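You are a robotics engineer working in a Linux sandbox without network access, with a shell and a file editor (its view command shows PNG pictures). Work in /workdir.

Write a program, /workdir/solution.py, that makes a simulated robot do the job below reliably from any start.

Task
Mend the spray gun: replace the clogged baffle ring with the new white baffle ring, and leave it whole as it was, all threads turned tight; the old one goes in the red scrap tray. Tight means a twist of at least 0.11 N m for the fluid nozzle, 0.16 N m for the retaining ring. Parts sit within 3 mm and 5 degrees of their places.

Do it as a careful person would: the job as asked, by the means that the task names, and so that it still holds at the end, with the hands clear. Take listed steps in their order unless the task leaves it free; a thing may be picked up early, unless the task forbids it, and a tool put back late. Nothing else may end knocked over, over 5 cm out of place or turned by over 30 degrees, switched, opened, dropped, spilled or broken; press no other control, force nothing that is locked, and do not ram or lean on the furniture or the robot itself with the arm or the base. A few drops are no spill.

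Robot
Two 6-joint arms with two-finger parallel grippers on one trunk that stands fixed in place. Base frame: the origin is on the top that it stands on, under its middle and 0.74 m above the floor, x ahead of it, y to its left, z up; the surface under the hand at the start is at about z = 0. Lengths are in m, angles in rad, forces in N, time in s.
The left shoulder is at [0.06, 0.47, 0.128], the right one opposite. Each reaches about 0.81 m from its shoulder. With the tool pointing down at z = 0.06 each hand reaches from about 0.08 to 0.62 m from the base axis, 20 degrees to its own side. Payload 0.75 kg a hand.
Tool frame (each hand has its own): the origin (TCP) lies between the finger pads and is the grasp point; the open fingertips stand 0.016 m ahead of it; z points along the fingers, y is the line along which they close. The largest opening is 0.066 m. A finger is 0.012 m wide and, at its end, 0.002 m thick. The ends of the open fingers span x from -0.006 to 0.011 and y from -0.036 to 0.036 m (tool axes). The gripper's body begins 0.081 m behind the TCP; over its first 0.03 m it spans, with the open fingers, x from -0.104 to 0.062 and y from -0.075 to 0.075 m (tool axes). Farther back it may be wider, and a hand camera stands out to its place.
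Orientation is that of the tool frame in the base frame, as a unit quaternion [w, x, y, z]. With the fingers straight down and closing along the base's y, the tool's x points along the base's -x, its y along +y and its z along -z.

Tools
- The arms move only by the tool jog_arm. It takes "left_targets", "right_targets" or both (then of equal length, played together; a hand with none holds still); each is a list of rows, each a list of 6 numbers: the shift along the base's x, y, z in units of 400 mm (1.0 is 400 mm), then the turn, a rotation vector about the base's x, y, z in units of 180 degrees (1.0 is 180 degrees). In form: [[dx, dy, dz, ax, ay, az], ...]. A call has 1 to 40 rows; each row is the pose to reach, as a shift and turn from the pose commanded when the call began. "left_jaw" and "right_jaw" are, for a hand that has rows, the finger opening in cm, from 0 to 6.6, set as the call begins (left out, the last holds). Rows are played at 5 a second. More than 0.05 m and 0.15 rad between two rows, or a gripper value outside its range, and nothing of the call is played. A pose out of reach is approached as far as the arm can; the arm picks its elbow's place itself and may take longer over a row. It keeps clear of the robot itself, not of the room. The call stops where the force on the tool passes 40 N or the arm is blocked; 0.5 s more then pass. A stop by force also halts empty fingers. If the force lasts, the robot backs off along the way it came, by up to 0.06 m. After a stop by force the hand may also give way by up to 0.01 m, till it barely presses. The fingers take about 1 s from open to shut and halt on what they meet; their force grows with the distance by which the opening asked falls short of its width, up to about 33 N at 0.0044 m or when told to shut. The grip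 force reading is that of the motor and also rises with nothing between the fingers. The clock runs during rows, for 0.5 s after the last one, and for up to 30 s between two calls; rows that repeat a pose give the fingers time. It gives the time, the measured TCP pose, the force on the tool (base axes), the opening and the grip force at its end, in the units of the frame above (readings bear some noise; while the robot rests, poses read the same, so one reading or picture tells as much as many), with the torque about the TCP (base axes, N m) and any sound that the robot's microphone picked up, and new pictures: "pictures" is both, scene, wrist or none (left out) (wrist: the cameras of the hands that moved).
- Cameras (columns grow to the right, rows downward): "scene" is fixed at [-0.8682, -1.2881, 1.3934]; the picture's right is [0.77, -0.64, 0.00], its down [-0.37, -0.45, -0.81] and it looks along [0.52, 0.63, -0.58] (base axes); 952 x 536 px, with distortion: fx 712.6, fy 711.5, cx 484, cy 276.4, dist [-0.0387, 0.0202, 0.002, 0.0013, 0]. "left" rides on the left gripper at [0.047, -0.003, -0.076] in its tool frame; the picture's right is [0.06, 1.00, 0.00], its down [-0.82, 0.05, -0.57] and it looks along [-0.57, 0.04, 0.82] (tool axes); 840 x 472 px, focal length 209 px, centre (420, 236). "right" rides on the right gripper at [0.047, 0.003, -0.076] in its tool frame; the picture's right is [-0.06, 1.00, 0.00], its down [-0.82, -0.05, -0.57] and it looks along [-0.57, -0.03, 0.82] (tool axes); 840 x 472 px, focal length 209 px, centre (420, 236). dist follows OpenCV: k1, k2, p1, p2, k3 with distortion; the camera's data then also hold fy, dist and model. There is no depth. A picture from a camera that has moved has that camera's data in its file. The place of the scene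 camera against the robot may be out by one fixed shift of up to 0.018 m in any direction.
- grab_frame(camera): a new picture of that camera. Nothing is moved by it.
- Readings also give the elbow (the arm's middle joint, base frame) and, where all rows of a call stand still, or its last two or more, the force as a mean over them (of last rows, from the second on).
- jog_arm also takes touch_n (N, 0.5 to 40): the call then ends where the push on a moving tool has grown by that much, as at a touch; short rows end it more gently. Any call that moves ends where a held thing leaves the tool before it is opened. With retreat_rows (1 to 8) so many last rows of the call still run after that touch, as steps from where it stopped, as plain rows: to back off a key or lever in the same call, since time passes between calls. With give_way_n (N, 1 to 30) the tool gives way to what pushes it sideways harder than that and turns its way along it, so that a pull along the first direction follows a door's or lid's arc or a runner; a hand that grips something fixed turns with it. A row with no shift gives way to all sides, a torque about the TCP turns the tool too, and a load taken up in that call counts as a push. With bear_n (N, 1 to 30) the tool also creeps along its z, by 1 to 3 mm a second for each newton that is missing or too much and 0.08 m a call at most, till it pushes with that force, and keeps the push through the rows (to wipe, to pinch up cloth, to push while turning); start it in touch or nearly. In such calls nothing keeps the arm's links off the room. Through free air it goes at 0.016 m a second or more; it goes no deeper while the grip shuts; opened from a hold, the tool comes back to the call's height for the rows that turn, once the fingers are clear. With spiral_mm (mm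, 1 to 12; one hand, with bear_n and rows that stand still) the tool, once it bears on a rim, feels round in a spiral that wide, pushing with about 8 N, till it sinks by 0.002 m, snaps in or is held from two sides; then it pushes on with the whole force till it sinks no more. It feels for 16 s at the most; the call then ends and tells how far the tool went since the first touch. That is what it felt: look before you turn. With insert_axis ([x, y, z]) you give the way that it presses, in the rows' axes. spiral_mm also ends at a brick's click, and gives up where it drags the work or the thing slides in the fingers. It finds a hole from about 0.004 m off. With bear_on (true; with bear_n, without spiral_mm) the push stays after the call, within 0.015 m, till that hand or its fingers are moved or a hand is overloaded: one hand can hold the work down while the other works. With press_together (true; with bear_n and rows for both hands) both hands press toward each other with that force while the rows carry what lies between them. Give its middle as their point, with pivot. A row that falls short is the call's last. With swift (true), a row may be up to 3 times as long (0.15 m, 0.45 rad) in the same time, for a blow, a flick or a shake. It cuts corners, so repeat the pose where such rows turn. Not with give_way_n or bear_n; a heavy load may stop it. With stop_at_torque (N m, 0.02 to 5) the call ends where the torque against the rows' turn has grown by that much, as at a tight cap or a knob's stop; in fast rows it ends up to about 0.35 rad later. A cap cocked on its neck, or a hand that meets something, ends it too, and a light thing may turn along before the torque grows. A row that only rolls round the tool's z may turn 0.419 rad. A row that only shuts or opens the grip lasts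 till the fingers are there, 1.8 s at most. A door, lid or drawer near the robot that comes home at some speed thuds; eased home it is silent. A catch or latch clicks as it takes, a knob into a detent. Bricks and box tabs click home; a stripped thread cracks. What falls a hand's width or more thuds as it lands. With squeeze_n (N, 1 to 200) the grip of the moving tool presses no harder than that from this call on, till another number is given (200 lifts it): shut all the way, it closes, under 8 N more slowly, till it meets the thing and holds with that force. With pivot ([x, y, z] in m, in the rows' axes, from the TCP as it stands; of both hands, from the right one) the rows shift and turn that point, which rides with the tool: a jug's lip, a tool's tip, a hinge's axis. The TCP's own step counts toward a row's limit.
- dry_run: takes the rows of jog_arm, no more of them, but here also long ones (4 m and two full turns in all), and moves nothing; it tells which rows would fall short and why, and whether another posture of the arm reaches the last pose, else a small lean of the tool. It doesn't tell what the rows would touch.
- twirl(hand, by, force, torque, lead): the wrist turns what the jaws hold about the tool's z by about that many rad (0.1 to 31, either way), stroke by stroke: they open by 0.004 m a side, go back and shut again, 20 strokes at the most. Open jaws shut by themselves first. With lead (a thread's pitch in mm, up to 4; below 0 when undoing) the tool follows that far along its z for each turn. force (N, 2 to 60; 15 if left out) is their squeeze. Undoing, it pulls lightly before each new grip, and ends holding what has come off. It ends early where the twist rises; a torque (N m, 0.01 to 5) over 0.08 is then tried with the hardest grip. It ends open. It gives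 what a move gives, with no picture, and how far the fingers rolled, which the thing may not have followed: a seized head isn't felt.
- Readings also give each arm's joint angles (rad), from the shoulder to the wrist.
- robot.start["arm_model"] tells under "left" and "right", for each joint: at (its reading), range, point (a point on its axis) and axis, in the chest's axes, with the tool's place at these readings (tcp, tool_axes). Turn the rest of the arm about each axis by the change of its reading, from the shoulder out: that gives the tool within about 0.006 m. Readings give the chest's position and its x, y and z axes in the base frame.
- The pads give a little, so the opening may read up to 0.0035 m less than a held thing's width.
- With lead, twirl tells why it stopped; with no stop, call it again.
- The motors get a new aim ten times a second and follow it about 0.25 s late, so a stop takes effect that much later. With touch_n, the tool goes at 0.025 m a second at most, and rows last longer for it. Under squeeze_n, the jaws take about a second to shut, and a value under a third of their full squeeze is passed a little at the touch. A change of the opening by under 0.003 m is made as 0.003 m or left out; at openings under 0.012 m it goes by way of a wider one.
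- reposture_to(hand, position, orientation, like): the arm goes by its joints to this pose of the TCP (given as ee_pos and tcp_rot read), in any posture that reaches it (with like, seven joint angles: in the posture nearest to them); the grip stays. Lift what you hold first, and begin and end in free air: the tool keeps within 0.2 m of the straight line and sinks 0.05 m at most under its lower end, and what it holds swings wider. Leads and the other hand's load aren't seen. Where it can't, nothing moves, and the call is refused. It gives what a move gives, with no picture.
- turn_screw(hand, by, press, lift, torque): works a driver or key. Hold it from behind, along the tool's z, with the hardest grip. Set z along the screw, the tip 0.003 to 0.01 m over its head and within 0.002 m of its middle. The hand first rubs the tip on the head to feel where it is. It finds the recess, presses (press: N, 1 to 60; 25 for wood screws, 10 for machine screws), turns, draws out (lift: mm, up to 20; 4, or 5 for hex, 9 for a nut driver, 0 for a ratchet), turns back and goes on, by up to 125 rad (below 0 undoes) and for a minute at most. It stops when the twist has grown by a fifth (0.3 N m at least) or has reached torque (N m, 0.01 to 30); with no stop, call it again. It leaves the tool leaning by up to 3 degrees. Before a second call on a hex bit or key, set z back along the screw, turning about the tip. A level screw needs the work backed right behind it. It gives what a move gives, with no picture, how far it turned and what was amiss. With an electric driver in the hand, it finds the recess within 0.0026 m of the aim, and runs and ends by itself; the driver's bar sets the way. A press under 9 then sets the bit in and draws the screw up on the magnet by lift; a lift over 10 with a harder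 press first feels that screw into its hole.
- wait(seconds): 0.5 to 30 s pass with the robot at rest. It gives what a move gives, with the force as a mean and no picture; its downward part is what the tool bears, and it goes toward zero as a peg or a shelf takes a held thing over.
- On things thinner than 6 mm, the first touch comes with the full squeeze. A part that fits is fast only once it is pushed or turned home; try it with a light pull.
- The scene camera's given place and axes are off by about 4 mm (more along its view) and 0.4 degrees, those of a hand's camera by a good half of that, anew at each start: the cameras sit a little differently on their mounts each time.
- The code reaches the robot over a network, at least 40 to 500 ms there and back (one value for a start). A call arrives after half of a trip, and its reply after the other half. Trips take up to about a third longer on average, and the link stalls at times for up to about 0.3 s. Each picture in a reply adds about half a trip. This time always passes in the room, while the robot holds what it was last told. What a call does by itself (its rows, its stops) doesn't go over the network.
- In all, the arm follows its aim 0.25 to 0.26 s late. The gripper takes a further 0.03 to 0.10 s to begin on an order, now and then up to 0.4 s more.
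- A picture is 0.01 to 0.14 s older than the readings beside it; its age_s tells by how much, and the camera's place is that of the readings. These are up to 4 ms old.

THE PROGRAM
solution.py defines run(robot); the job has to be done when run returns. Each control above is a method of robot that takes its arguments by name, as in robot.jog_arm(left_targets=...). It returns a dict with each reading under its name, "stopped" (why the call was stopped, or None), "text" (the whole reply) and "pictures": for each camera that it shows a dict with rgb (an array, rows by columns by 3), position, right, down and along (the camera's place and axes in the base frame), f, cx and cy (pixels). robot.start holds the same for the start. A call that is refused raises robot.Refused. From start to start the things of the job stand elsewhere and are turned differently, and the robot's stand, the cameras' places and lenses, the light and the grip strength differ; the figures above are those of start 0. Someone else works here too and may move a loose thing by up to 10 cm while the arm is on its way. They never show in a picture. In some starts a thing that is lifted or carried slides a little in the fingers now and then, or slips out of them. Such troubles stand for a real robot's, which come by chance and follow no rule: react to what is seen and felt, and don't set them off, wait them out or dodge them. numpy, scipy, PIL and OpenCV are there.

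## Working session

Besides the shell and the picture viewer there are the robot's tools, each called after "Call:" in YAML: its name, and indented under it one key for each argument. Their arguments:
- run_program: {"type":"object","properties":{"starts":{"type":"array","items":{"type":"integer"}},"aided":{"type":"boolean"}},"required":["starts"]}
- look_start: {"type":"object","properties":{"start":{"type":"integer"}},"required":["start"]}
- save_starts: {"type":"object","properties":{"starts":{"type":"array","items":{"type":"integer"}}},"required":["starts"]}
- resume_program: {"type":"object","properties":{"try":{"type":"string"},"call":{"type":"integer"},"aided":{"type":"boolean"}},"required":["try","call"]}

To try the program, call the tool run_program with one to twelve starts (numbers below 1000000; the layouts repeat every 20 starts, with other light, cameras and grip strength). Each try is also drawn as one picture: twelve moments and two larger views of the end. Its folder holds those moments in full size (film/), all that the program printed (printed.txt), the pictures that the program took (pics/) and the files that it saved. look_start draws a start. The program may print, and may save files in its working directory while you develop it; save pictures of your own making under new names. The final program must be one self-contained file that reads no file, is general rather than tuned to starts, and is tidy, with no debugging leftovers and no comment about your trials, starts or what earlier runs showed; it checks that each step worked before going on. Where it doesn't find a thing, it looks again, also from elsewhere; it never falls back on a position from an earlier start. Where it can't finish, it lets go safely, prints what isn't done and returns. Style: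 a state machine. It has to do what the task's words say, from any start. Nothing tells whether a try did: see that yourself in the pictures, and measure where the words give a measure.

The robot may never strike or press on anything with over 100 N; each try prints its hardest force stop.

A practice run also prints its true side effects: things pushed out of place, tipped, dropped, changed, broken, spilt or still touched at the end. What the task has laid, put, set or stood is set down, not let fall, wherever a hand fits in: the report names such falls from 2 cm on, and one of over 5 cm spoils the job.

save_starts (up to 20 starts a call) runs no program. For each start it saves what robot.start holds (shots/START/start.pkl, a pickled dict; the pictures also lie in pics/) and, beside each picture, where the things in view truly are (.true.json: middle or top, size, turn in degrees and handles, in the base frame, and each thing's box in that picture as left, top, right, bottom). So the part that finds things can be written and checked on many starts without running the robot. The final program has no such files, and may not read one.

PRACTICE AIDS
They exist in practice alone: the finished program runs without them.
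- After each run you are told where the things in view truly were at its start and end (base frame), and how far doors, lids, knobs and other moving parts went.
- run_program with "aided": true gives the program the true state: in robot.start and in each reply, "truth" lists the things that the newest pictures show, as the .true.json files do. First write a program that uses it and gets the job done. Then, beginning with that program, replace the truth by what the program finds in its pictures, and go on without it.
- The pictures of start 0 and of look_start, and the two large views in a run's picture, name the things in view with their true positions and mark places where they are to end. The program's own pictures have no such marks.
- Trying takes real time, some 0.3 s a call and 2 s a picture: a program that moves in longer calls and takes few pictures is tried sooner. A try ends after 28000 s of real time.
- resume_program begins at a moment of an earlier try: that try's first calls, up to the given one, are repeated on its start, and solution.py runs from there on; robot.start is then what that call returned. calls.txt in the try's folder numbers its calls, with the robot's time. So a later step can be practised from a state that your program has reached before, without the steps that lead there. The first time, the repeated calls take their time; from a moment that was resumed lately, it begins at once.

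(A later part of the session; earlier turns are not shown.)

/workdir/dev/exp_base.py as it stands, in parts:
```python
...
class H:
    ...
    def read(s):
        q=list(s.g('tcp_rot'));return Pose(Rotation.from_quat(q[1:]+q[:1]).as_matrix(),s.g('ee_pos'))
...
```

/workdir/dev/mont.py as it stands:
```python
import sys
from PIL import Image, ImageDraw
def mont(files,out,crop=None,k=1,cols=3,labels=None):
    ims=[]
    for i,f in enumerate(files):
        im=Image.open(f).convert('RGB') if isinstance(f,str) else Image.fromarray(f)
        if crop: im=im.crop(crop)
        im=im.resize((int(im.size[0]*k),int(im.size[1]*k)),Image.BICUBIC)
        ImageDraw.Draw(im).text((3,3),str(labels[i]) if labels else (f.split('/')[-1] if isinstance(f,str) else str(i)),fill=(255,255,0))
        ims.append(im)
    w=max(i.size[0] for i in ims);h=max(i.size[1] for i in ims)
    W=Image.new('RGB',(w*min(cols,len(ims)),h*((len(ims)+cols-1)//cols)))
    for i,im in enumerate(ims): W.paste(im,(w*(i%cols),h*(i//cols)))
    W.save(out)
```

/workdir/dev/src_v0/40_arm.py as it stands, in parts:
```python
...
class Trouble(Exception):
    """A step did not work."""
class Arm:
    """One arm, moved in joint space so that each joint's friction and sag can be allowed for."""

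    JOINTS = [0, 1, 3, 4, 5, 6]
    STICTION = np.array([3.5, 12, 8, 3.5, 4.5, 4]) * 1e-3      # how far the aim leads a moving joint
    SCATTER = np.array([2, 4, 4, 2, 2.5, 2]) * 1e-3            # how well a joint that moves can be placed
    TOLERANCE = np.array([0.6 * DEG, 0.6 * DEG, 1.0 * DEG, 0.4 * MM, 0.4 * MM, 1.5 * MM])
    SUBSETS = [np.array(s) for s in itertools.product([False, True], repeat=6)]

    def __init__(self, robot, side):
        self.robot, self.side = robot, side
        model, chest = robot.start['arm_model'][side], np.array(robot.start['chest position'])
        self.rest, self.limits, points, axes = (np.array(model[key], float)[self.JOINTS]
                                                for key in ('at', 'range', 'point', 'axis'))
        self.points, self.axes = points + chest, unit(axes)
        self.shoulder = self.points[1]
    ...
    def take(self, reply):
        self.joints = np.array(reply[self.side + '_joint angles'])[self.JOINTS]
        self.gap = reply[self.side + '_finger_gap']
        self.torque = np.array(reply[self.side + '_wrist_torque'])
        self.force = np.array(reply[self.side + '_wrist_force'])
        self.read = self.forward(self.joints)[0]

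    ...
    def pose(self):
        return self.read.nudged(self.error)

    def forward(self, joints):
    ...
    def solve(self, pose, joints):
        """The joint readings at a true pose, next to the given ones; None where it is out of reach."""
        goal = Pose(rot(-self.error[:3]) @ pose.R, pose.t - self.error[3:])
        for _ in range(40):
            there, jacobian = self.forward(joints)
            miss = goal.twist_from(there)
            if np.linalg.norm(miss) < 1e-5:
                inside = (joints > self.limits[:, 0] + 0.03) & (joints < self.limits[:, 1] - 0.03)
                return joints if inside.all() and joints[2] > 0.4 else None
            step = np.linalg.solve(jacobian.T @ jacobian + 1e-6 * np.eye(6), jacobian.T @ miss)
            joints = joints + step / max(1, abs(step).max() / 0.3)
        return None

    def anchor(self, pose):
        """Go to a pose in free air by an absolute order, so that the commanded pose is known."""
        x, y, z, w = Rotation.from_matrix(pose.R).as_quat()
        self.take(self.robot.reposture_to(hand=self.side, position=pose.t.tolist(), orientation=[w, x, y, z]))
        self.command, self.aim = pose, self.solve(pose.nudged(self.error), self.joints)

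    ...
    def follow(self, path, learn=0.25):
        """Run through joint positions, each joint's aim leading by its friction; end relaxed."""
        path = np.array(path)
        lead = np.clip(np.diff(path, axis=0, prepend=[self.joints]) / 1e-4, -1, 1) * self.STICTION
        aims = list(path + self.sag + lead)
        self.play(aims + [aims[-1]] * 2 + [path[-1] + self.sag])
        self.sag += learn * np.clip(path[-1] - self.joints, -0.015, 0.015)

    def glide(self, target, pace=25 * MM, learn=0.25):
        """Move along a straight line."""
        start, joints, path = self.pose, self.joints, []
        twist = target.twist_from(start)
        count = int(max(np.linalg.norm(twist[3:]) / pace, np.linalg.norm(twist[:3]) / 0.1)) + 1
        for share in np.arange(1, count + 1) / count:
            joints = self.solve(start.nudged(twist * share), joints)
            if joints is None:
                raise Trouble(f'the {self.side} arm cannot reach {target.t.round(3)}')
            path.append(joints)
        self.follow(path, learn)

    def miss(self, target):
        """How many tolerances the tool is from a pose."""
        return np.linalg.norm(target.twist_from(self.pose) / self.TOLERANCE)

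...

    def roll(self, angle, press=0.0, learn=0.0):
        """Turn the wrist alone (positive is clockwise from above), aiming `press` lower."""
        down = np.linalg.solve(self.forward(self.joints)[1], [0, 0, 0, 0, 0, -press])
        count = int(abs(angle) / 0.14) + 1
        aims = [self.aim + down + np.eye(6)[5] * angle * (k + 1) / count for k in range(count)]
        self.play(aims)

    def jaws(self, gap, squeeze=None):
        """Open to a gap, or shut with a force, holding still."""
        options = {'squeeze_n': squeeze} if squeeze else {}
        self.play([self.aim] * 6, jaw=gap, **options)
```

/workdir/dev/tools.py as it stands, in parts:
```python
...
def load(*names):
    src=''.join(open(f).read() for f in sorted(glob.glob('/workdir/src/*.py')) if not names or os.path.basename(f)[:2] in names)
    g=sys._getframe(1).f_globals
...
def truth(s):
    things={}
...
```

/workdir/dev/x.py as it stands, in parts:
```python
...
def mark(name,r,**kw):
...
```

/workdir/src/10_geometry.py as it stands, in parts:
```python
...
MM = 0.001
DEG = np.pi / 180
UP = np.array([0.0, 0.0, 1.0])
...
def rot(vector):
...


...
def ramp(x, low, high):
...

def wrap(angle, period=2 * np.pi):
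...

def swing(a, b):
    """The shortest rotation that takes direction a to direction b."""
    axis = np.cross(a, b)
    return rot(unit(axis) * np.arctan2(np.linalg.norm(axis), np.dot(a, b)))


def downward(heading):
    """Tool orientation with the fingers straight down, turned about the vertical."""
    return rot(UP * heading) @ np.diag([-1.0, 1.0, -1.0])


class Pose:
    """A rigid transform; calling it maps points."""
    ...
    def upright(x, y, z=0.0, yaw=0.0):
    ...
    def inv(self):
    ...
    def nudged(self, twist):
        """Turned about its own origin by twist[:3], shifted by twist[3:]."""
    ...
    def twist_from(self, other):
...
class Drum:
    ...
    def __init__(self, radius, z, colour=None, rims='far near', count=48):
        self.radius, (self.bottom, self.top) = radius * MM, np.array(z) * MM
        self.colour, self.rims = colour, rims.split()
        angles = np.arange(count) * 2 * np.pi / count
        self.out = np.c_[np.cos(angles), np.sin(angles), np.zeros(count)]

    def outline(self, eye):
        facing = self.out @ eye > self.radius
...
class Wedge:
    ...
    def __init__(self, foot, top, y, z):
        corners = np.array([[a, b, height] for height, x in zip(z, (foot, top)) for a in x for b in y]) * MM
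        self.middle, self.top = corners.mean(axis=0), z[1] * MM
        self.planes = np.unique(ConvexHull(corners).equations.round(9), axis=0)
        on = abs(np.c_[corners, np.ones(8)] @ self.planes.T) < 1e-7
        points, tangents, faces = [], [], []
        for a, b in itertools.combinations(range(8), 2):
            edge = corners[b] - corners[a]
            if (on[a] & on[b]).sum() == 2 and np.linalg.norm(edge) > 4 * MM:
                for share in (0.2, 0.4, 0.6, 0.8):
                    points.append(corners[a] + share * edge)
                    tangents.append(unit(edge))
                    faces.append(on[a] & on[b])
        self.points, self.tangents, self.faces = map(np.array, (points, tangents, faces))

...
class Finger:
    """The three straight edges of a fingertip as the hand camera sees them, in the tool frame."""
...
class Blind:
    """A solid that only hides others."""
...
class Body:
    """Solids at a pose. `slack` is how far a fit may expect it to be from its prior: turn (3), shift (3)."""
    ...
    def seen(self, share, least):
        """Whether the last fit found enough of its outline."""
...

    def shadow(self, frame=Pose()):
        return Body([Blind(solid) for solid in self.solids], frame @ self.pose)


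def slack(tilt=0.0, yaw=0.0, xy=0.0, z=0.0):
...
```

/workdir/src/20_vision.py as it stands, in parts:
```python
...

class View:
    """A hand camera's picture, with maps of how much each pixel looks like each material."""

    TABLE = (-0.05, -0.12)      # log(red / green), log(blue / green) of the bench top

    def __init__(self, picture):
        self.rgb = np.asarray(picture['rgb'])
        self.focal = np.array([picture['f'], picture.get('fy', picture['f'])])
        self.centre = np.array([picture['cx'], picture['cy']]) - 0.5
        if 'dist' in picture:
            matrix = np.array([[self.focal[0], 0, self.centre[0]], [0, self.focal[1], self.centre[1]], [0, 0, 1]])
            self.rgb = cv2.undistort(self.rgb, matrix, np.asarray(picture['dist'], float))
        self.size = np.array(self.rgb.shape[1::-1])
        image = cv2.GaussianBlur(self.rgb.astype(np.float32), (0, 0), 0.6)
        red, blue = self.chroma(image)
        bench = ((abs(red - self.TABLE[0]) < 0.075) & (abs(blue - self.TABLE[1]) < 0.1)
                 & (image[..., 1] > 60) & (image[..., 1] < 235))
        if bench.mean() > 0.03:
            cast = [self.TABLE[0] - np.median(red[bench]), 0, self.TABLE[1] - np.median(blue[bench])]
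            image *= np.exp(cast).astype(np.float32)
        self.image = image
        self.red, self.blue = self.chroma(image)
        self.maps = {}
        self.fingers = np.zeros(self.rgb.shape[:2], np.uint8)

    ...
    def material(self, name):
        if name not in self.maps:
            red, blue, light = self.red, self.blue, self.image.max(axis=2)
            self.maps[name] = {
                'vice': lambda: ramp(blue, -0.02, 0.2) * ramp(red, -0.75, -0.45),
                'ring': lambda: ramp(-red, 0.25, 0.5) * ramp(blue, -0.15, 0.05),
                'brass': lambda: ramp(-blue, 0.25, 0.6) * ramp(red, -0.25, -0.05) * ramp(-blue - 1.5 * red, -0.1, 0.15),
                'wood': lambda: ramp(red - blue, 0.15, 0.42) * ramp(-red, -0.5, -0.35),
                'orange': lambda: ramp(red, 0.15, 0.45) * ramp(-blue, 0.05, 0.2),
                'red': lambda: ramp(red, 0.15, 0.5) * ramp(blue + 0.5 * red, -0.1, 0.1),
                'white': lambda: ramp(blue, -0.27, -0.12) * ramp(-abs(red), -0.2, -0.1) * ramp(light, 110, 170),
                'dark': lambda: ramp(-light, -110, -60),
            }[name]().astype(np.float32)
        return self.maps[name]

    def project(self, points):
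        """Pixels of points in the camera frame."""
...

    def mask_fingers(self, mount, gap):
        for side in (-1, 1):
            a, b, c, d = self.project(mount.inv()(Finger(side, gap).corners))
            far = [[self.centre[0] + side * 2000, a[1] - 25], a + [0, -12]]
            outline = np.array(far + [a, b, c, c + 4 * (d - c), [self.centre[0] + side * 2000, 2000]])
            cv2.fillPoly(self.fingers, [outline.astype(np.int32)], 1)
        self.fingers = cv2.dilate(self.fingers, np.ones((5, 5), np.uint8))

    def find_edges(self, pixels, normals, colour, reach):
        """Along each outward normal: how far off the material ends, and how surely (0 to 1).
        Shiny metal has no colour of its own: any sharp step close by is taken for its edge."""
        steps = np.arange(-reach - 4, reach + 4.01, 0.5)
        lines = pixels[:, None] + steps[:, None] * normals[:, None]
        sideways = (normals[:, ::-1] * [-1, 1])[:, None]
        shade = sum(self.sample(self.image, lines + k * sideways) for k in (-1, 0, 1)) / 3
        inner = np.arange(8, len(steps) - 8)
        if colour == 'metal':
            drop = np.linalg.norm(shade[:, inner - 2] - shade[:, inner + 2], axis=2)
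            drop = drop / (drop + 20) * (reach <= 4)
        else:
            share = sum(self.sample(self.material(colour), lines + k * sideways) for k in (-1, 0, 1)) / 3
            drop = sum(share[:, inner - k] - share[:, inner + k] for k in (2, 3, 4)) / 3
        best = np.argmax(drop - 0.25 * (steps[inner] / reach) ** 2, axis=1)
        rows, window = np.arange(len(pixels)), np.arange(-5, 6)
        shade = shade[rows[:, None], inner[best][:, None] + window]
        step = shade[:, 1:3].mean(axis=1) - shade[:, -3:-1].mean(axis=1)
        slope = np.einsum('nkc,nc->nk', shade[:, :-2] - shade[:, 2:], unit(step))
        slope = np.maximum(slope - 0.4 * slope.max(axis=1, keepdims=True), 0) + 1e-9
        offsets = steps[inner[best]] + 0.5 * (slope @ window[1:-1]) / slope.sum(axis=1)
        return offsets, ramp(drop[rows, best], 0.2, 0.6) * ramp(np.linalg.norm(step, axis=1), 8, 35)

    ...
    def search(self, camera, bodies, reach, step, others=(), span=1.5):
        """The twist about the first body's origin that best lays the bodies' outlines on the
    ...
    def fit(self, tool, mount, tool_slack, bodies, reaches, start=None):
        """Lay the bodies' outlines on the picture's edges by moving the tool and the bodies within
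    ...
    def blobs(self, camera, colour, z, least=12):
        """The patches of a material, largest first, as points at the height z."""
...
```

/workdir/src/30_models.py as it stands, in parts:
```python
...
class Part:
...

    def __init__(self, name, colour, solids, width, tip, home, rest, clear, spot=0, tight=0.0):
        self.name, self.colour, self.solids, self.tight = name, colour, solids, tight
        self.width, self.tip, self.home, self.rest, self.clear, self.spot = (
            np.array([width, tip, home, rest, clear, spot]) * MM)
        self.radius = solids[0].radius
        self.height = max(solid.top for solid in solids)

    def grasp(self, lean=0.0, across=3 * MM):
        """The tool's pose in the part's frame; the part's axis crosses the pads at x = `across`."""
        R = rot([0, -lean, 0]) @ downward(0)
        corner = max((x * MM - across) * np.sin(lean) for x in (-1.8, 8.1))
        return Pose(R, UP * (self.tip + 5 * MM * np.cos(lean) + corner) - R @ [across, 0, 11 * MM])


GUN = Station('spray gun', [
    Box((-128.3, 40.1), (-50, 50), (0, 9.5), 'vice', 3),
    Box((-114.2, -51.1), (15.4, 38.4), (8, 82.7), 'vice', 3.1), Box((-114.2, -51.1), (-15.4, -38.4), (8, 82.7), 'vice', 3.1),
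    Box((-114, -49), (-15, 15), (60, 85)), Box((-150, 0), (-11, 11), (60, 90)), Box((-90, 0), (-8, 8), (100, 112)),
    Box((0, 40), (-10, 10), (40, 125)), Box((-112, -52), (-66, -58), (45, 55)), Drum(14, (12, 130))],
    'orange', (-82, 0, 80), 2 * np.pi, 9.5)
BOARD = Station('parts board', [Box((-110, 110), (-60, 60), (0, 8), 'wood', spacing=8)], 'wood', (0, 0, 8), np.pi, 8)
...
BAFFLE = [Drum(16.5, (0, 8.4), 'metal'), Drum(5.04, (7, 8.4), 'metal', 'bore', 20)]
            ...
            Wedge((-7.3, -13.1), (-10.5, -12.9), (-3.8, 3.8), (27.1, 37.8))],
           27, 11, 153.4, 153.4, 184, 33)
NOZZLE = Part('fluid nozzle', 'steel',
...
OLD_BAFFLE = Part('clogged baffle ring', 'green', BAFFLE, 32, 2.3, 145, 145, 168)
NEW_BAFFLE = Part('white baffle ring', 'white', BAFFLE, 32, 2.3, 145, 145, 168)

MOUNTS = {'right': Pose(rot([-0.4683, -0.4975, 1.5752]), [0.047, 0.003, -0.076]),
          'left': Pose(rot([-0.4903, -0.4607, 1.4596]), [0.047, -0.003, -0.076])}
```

View /workdir/v/a.png

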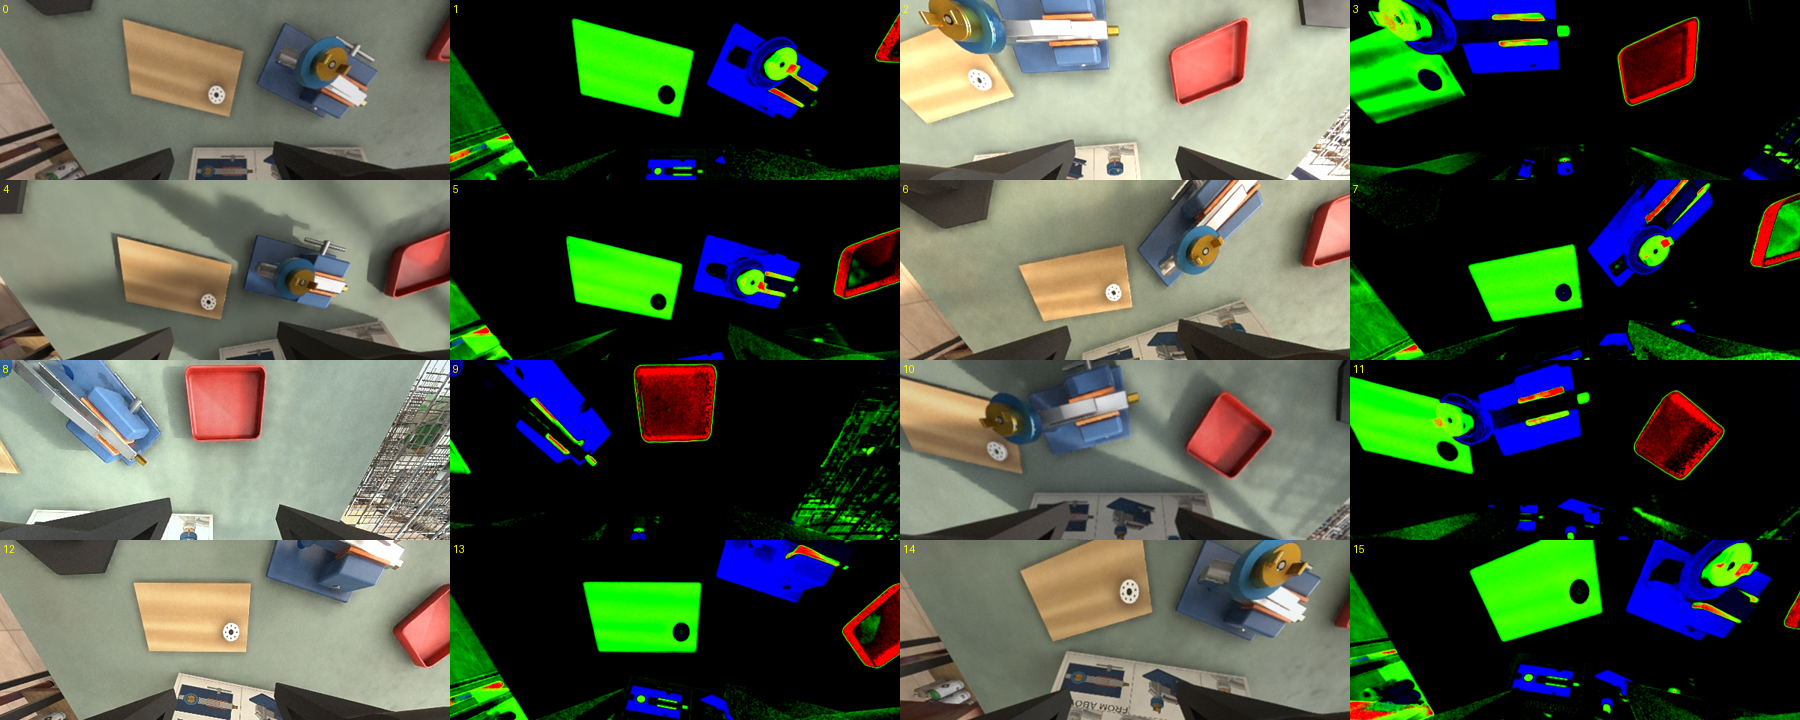

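```bash
cd /workdir && sed -i "s/'orange', (-82, 0, 80), 2 \* np.pi, 9.5)/'vice', (-55, 0, 30), 2 * np.pi, 9.5)/" src/30_models.py && cat > src/45_eye.py <<'E'


class Hand(Arm):
    """An arm with its camera. The arm's readings are off by an amount that depends on its posture,
    so the hand keeps its corrections station by station."""

    COARSE, MEDIUM, FINE = [16, 12, 10, 8, 6, 4, 3, 2, 2], [8, 6, 4, 3, 2, 2], [3, 3, 2, 2]

    def __init__(self, robot, side):
        super().__init__(robot, side)
        self.mount = MOUNTS[side]
        self.station, self.corrections = None, {}
        self.held = None                                        # a body in the tool frame

    @property
    def camera(self):
        return self.pose @ self.mount

    def switch(self, station):
        self.corrections[self.station] = self.error, self.sag.copy()
        self.station = station
        self.error, self.sag = self.corrections.get(station, (self.error, self.sag))

    def view(self):
        view = View(self.robot.grab_frame(camera=self.side)['pictures'][self.side])
        view.mask_fingers(self.mount, self.gap)
        return view

    def calibrate(self):
        """Find how the camera sits on its mount from the outline of the open fingers."""
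        view = self.view()
        view.fingers[:] = 0
        fingers = Body([Finger(1, self.gap), Finger(-1, self.gap)], Pose())
        mount = view.fit(MOUNTS[self.side], Pose(), slack(0.15, 0.15, 2, 3), [fingers], self.COARSE)
        if fingers.seen(0.5, 20):
            self.mount = mount
        return fingers.seen(0.5, 20)

    def locate(self, view, station, shadows=()):
        """Look for a station all over a picture; gives its body or None, and corrects the tool's pose."""
        guesses, fits = [], []
        for patch in view.blobs(self.camera, station.colour, station.mark[2], 150)[:4]:
            centre = np.median(patch, axis=0)
            if -0.1 < centre[0] < 0.47 and abs(centre[1]) < 0.55:
                for yaw in np.arange(0, station.period, 10 * DEG):
                    body = Body(station.solids, Pose.upright(*centre - rot(UP * yaw) @ station.mark, yaw), slack(0, 10, 40))
                    twist, score = view.search(self.camera, [body], slack(xy=48), slack(xy=6), shadows, span=5)
                    body.pose = body.pose.nudged(twist)
                    guesses.append((score, body))
        for _, body in sorted(guesses, key=lambda guess: -guess[0])[:8]:
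            tool = view.fit(self.pose, self.mount, slack(3, 0, 0, 8), [body, *shadows], self.COARSE)
            if body.seen(0.45, 30):
                fits.append((body.support - 0.4 * body.edges, body, tool))
        if not fits:
            return None
        _, body, tool = max(fits, key=lambda fit: fit[0])
        self.error = tool.twist_from(self.read)
        return Body(station.solids, body.pose)
E
sed -i '/        self.mount = MOUNTS\[side\]/d' src/40_arm.py
cat > dev/t5.py <<'E'
import sys;sys.path.insert(0,'/workdir/dev')
from tools import *
load('10','20','30','40','45')
for s in eval(sys.argv[1]):
    st=pickle.load(open(f'shots/{s}/start.pkl','rb'));t=truth(s);out=[]
    class R:
        start=st
        def grab_frame(self,camera): return st
    for side in ('right','left'):
        h=Hand(R(),side);ok=h.calibrate();v=h.view();name='retaining ring'
        b=h.locate(v,GUN)
        if b is None: out.append('none');continue
        v.fit(h.pose,h.mount,slack(),[b],[2])
        out.append(f'{b.support:3.0f}/{b.edges:3.0f} d{(b.pose.t[:2]-t[name]["centre"][:2])*1000} y{wrap(b.pose.yaw-t[name]["yaw"]*DEG)/DEG:.0f} e{h.error[:2]/DEG} {h.error[5]*1000:.0f}')
    print(s,' | '.join(out))
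E
python3 dev/t5.py 'range(20)'
```

```text
0  56/114 d[-8.4  0.1] y0 e[-3.6  0.1] 0 |  66/ 93 d[ 0.2 -2.9] y0 e[-0.5 -2.1] -8
1  66/ 83 d[-2.6  1.9] y3 e[ 0.9 -0.6] -3 |  66/ 86 d[5.  7.5] y2 e[ 1.9 -0.7] -2
2  57/ 80 d[5.7 6.1] y-1 e[-0.7  2.7] 5 | none
3  36/ 48 d[-41.3 -21.1] y4 e[-0.6  0.7] 1 |  61/ 79 d[-9.4  6.2] y-3 e[0.3 2.1] 1
4  52/ 71 d[-0.9 -1.8] y0 e[-1.5 -0.7] -0 |  47/ 60 d[33.   6.6] y-0 e[ 1.1 -8.5] 4
5  63/ 98 d[-0.   4.4] y-1 e[-0.8  0.2] 2 |  56/ 73 d[8.2 9.4] y-2 e[-2.3 -2.4] 1
6  59/111 d[ 2.1 -9.1] y-1 e[0.1 0.9] 3 |  64/101 d[11.3  4.9] y3 e[-1.3 -2. ] 8
7  46/ 76 d[ -1.9 -10.4] y3 e[ 0.5 -0.2] 2 |  50/ 76 d[11.3 -6.3] y2 e[-2.1  1.6] -1
8  57/107 d[ 7.7 15.4] y-5 e[-2.8 -0.8] -4 |  56/ 81 d[-3.1  8.6] y-1 e[-0.6 -2.9] -5
9  93/118 d[ 2.6 -3.3] y-2 e[-1.1 -0.8] -2 |  63/ 85 d[-0.5  1.7] y0 e[0.9 1.5] -0
10  69/111 d[10.7  5.1] y-3 e[1.  0.6] -1 | none
11  68/114 d[  8.6 -13.9] y-2 e[1.8 0.4] 3 |  84/109 d[-7.8  5.4] y-1 e[ 3.5 -2.5] -1
12  65/115 d[-2.8 -1.3] y2 e[-1.3  1.8] -2 |  52/ 99 d[-15.2  -5.7] y-0 e[ 0.7 -1.7] -5
13  64/110 d[10.1 13.4] y-4 e[-1.4  2.2] -0 | none
14  48/ 91 d[-17.6   4.7] y5 e[0.6 3.3] 4 |  61/ 93 d[ 0.7 -3.7] y0 e[ 2.7 -1.9] -1
15  51/ 96 d[9.2 1.8] y-1 e[ 5.  -0.6] 3 |  43/ 74 d[-7.8 -4.4] y2 e[4.3 0.4] -4
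16  80/112 d[ 2.9 -0.9] y0 e[ 0.  -0.6] -3 |  49/ 82 d[-7.  -3.3] y-0 e[2.  0.3] -4
17  48/ 90 d[-9.5 -9.6] y1 e[-1.5 -2.1] 9 |  68/ 86 d[ 0.8 -0.2] y0 e[0.3 2.2] -0
18  68/110 d[4.5 2.4] y-3 e[-0.   0.3] 0 |  64/ 87 d[ 7.9 -9.6] y2 e[1.5 1.6] -4
19  65/114 d[7.8 3.7] y-2 e[-0.5  1.6] 6 |  50/ 85 d[-11.8  20.3] y-6 e[ 0.4 -0.2] 2
```

```bash
cd /workdir && python3 - <<'E'
p='src/10_geometry.py';s=open(p).read()
s=s.replace("""        self.out = np.c_[np.cos(angles), np.sin(angles), np.zeros(count)]
""","""        self.out = np.c_[np.cos(angles), np.sin(angles), np.zeros(count)]
        self.hull = np.vstack([self.out * self.radius + UP * z for z in (self.bottom, self.top)])
""")
s=s.replace("self.middle, self.top = corners.mean(axis=0), z[1] * MM","self.middle, self.hull = corners.mean(axis=0), corners")
s=s.replace("""    def shadow(self, frame=Pose()):
        return Body([Blind(solid) for solid in self.solids], frame @ self.pose)
""","""    def shadow(self):
        return Body([Blind(solid) for solid in self.solids], self.pose)
""")
s=s.replace('''def downward(heading):
    """Tool orientation with the fingers straight down, turned about the vertical."""
    return rot(UP * heading) @ np.diag([-1.0, 1.0, -1.0])''','''def downward(heading, lean=0.0):
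    """Tool orientation with the fingers down, swung forward by `lean`, turned about the vertical."""
    return rot(UP * heading) @ rot([0, -lean, 0]) @ np.diag([-1.0, 1.0, -1.0])''')
a=s.index('def swing(');b=s.index('def downward(');s=s[:a]+s[b:]
open(p,'w').write(s)

p='src/20_vision.py';s=open(p).read()
s=s.replace('self.fingers','self.covered')
s=s.replace("def mask_fingers(","def cover_fingers(")
s=s.replace("    def find_edges(",'''    def cover(self, camera, body):
        pixels = self.project(camera.inv()(body.pose(np.vstack([solid.hull for solid in body.solids]))))
        outline = cv2.convexHull(pixels.round().astype(np.int32))
        cv2.fillConvexPoly(self.covered, outline, 1)
        cv2.polylines(self.covered, [outline], True, 1, 7)

    def find_edges(''')
s=s.replace("""                'orange': lambda: ramp(red, 0.15, 0.45) * ramp(-blue, 0.05, 0.2),\n""","")
open(p,'w').write(s)

p='src/30_models.py';s=open(p).read()
s=s.replace("R = rot([0, -lean, 0]) @ downward(0)","R = downward(0, lean)")
s=s.replace("max(solid.top for solid in solids)","max(solid.hull[:, 2].max() for solid in solids)")
s=s.replace("spot=0, tight=0.0):\n        self.name, self.colour, self.solids, self.tight = name, colour, solids, tight","spot=0, tight=0.0, period=15):\n        self.name, self.colour, self.solids, self.tight, self.period = name, colour, solids, tight, period * DEG")
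s=s.replace("184, 33)","184, 33, period=180)").replace("'white', BAFFLE, 32, 2.3, 145, 145, 168)","'white', BAFFLE, 32, 2.3, 145, 145, 168, period=45)")
open(p,'w').write(s)

p='src/40_arm.py';s=open(p).read()
a=s.index('    def anchor(');
s=s[:a]+'''    def reach(self, pose):
        """The joint readings at a true pose, in the elbow-up posture."""
        x, y, _ = pose.t - self.shoulder
        azimuth = np.arctan2(y, x)
        return self.solve(pose, np.array([azimuth, 0.2, 1.2, 0, 1.7, wrap(azimuth - pose.yaw)]))

'''+s[a:]
s=s.replace("""            if np.linalg.norm(miss) < 1e-5:
""","""            if np.linalg.norm(miss) < 1e-5:
                joints = wrap(joints)
""")
s=s.replace("for _ in range(40):\n            there","for _ in range(25):\n            there")
a=s.index('    def glide(');b=s.index('    def miss(')
s=s[:a]+'''    def glide(self, target, pace=25 * MM):
        """Move along a straight line; the wrist rolls the way that its range allows."""
        start, end, path = self.pose.t, self.reach(target), []
        if end is not None:
            count = int(max(np.linalg.norm(target.t - start) / pace, abs(end - self.joints).max() / 0.09)) + 1
            for share in np.arange(1, count + 1) / count:
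                joints = self.joints + share * (end - self.joints)
                turned = self.forward(joints)[0].nudged(self.error).R
                path.append(self.solve(Pose(turned, start + share * (target.t - start)), joints))
        if end is None or any(joints is None for joints in path):
            raise Trouble(f'the {self.side} arm cannot reach {target.t.round(3)}')
        self.follow(path)

'''+s[b:]
s=s.replace("def roll(self, angle, press=0.0, learn=0.0):","def roll(self, angle, press=0.0):")
s=s.replace("    def jaws(",'''    def effort(self):
        """The wrist's clockwise twist, friction included: by its motor, and by how far it trails its aim."""
        return (self.torque[2] + self.WRIST_STIFFNESS * (self.aim[5] - self.joints[5] - 0.004)) / 2

    def jaws(''')
s=s.replace("    SUBSETS =","    WRIST_STIFFNESS = 9.5                                       # N m per rad\n    SUBSETS =")
s=s.replace("        self.force = np.array(reply[self.side + '_wrist_force'])\n","")
open(p,'w').write(s)

open('src/45_eye.py','w').write('''

class Hand(Arm):
    """An arm with its camera. The arm's readings are off by an amount that depends on its posture,
    so the hand keeps its corrections station by station."""

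    def __init__(self, robot, side):
        super().__init__(robot, side)
        self.mount = MOUNTS[side]
        self.station, self.corrections = None, {}
        self.held = None                                        # a body in the tool frame

    @property
    def camera(self):
        return self.pose @ self.mount

    def switch(self, station):
        self.corrections[self.station] = self.error, self.sag.copy()
        self.station = station
        self.error, self.sag = self.corrections.get(station, (self.error, self.sag))

    def view(self):
        """A new picture, with the fingers and what they hold measured and covered."""
        view = View(self.robot.grab_frame(camera=self.side)['pictures'][self.side])
        view.cover_fingers(self.mount, self.gap)
        if self.held:
            self.measure_held(view)
            view.cover(self.mount, self.held)
        return view

    def calibrate(self):
        """Find how the camera sits on its mount from the outline of the open fingers."""
        view = self.view()
        view.covered[:] = 0
        fingers = Body([Finger(1, self.gap), Finger(-1, self.gap)], Pose())
        mount = view.fit(MOUNTS[self.side], Pose(), slack(0.15, 0.15, 2, 3), [fingers], COARSE)
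        if fingers.seen(0.5, 20):
            self.mount = mount
        return fingers.seen(0.5, 20)

    def hold(self, solids, pose):
        """Note that the fingers have shut on a thing that stood at a pose."""
        inside = self.pose.inv() @ pose
        inside = inside.nudged(np.r_[-np.arctan2(inside.R[1, 2], -inside.R[2, 2]), 0, 0, 0, -inside.t[1], 0])
        self.held = Body(solids, inside, [0, 1.5 * DEG, 2 * DEG, 1.5 * MM, 0.4 * MM, 1.2 * MM])
        self.held.prior = inside

    def measure_held(self, view):
        """Follow the held part as it settles or slides between the pads."""
        held, before = self.held, self.held.pose
        step = np.array([1, 3 * DEG, 1, 0.6 * MM, 1, 1 * MM])
        for reach in ([0, 3, 0, 4, 0, 3], [0, 7, 0, 10, 0, 10]):
            held.pose = before.nudged(view.search(self.mount, [held], reach * step, step)[0])
            if np.linalg.norm(held.pose.twist_from(held.prior) / (held.slack + 1e-4)) > 4:
                prior, held.prior = held.prior, held.pose
            else:
                prior = held.prior
            view.fit(Pose(), self.mount, slack(), [held], FINE)
            if held.seen(0.5, 15):
                return
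            held.pose, held.prior = before, prior

    def locate(self, view, station, known=None):
        """Look for a station all over a picture. Gives its pose or None, and corrects the tool's tilt and height."""
        guesses, fits = [], []
        for patch in view.blobs(self.camera, station.colour, station.mark[2], 150)[:4]:
            centre = np.median(patch, axis=0)
            if -0.1 < centre[0] < 0.47 and abs(centre[1]) < 0.55:
                for yaw in np.arange(0, station.period, 10 * DEG):
                    body = Body(station.solids, Pose.upright(*centre - rot(UP * yaw) @ station.mark, yaw))
                    twist, score = view.search(self.camera, [body], slack(xy=48), slack(xy=6), span=5)
                    guesses.append((score, body.pose.nudged(twist)))
        guesses = [pose for _, pose in sorted(guesses, key=lambda guess: -guess[0])[:6]]
        for pose in guesses + ([known] if known else []):
            body = Body(station.solids, pose, slack(0, 10, 40))
            tool = view.fit(self.pose, self.mount, slack(2, 0, 0, 6), [body], COARSE)
            if body.seen(0.38, 25):
                fits.append((body.support - 0.4 * body.edges + 5 * (pose is known), body.pose, tool))
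        if not fits:
            return None
        _, pose, tool = max(fits, key=lambda fit: fit[0])
        self.error = tool.twist_from(self.read)
        return pose

    def track(self, view, bodies, play, reaches, start=None):
        """Correct the tool's pose against bodies that stand still, and measure those that have slack."""
        self.error = view.fit(self.pose, self.mount, play, bodies, reaches, start).twist_from(self.read)
''')
p='src/20_vision.py';s=open(p).read()
s=s.replace("class View:","COARSE, MEDIUM, FINE = [16, 12, 10, 8, 6, 4, 3, 2, 2], [8, 6, 4, 3, 2, 2], [3, 3, 2, 2]     # pixels, fit by fit\n\n\nclass View:")
open(p,'w').write(s)
E
python3 - <<'E'
import sys;sys.path.insert(0,'/workdir/dev')
from tools import *
load('10','20','30','40','45')
import time
class R: start=pickle.load(open('/workdir/shots/9/start.pkl','rb'))
H={s:Hand(R,s) for s in ('right','left')}
for s in range(20):
    t=truth(s)['retaining ring'];out=[];t0=time.time()
    for side,h in H.items():
        for sign in (1,-1):
            for lean in range(0,50,8):
                ok=[a for a in range(0,360,15) if (lambda j:j is not None and j[2]>.8 and abs(j[5])<2.75 and j[4]<2.1)(h.reach(Pose(downward(a*DEG,sign*lean*DEG),[*t['centre'][:2],.235])))]
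                if ok: break
            out.append(f'{side[0]}{sign*lean}:{ok if len(ok)<6 else len(ok)}')
            if lean==0: break
    print(s,t['centre'][:2],t['yaw'],*out)
E
```

```text
0 [0.266, -0.077] -116.0 r0:21 l32:6 l-32:[75, 90, 135, 150]
1 [0.223, -0.007] -73.0 r8:12 r-8:9 l8:8 l-8:[60, 75, 135, 150, 165]
2 [0.142, -0.079] -106.0 r0:21 l24:6 l-24:[60, 75, 120, 135]
3 [0.218, 0.025] -111.0 r16:8 r-16:[195, 210, 225, 285, 300] l0:21
4 [0.201, -0.05] -85.0 r0:21 l16:[255, 270, 285, 300, 315] l-16:[75, 135]
5 [0.158, -0.031] -115.0 r0:21 l8:6 l-8:[60, 75, 135]
6 [0.264, 0.016] -104.0 r16:6 r-16:[195, 210, 225, 270, 285] l8:10 l-8:7
7 [0.148, -0.079] -126.0 r0:21 l24:6 l-24:[60, 75, 120, 135]
8 [0.226, -0.065] -106.0 r0:21 l24:[255, 270, 285, 300, 315] l-24:[75, 135]
9 [0.21, -0.021] -83.0 r0:21 l8:[255, 270, 285, 300, 315] l-8:[75, 135]
10 [0.239, -0.148] -106.0 r0:21 l40:[285] l-48:[75, 90, 120, 135]
11 [0.272, -0.027] -89.0 r8:12 r-8:9 l16:[270, 285, 300, 315] l-16:[90, 135]
12 [0.263, -0.074] -114.0 r0:21 l24:[285, 300] l-32:[75, 90, 135, 150]
13 [0.2, -0.08] -102.0 r0:21 l24:[255, 270, 285, 300, 315] l-24:[75, 135]
14 [0.267, -0.1] -53.0 r0:21 l32:[285, 300] l-32:[90]
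15 [0.226, 0.057] -142.0 r24:6 r-24:[210, 225, 285] l0:21
16 [0.298, -0.056] -106.0 r0:21 l24:[285, 300] l-32:[75, 90, 135, 150]
17 [0.274, -0.045] -62.0 r0:21 l24:6 l-24:[75, 90, 135, 150]
18 [0.235, -0.079] -130.0 r0:21 l24:[270, 285, 300] l-32:[75, 90, 135, 150]
19 [0.25, -0.086] -68.0 r0:21 l32:[255, 270, 285, 300, 315] l-32:[75, 90, 135]
```

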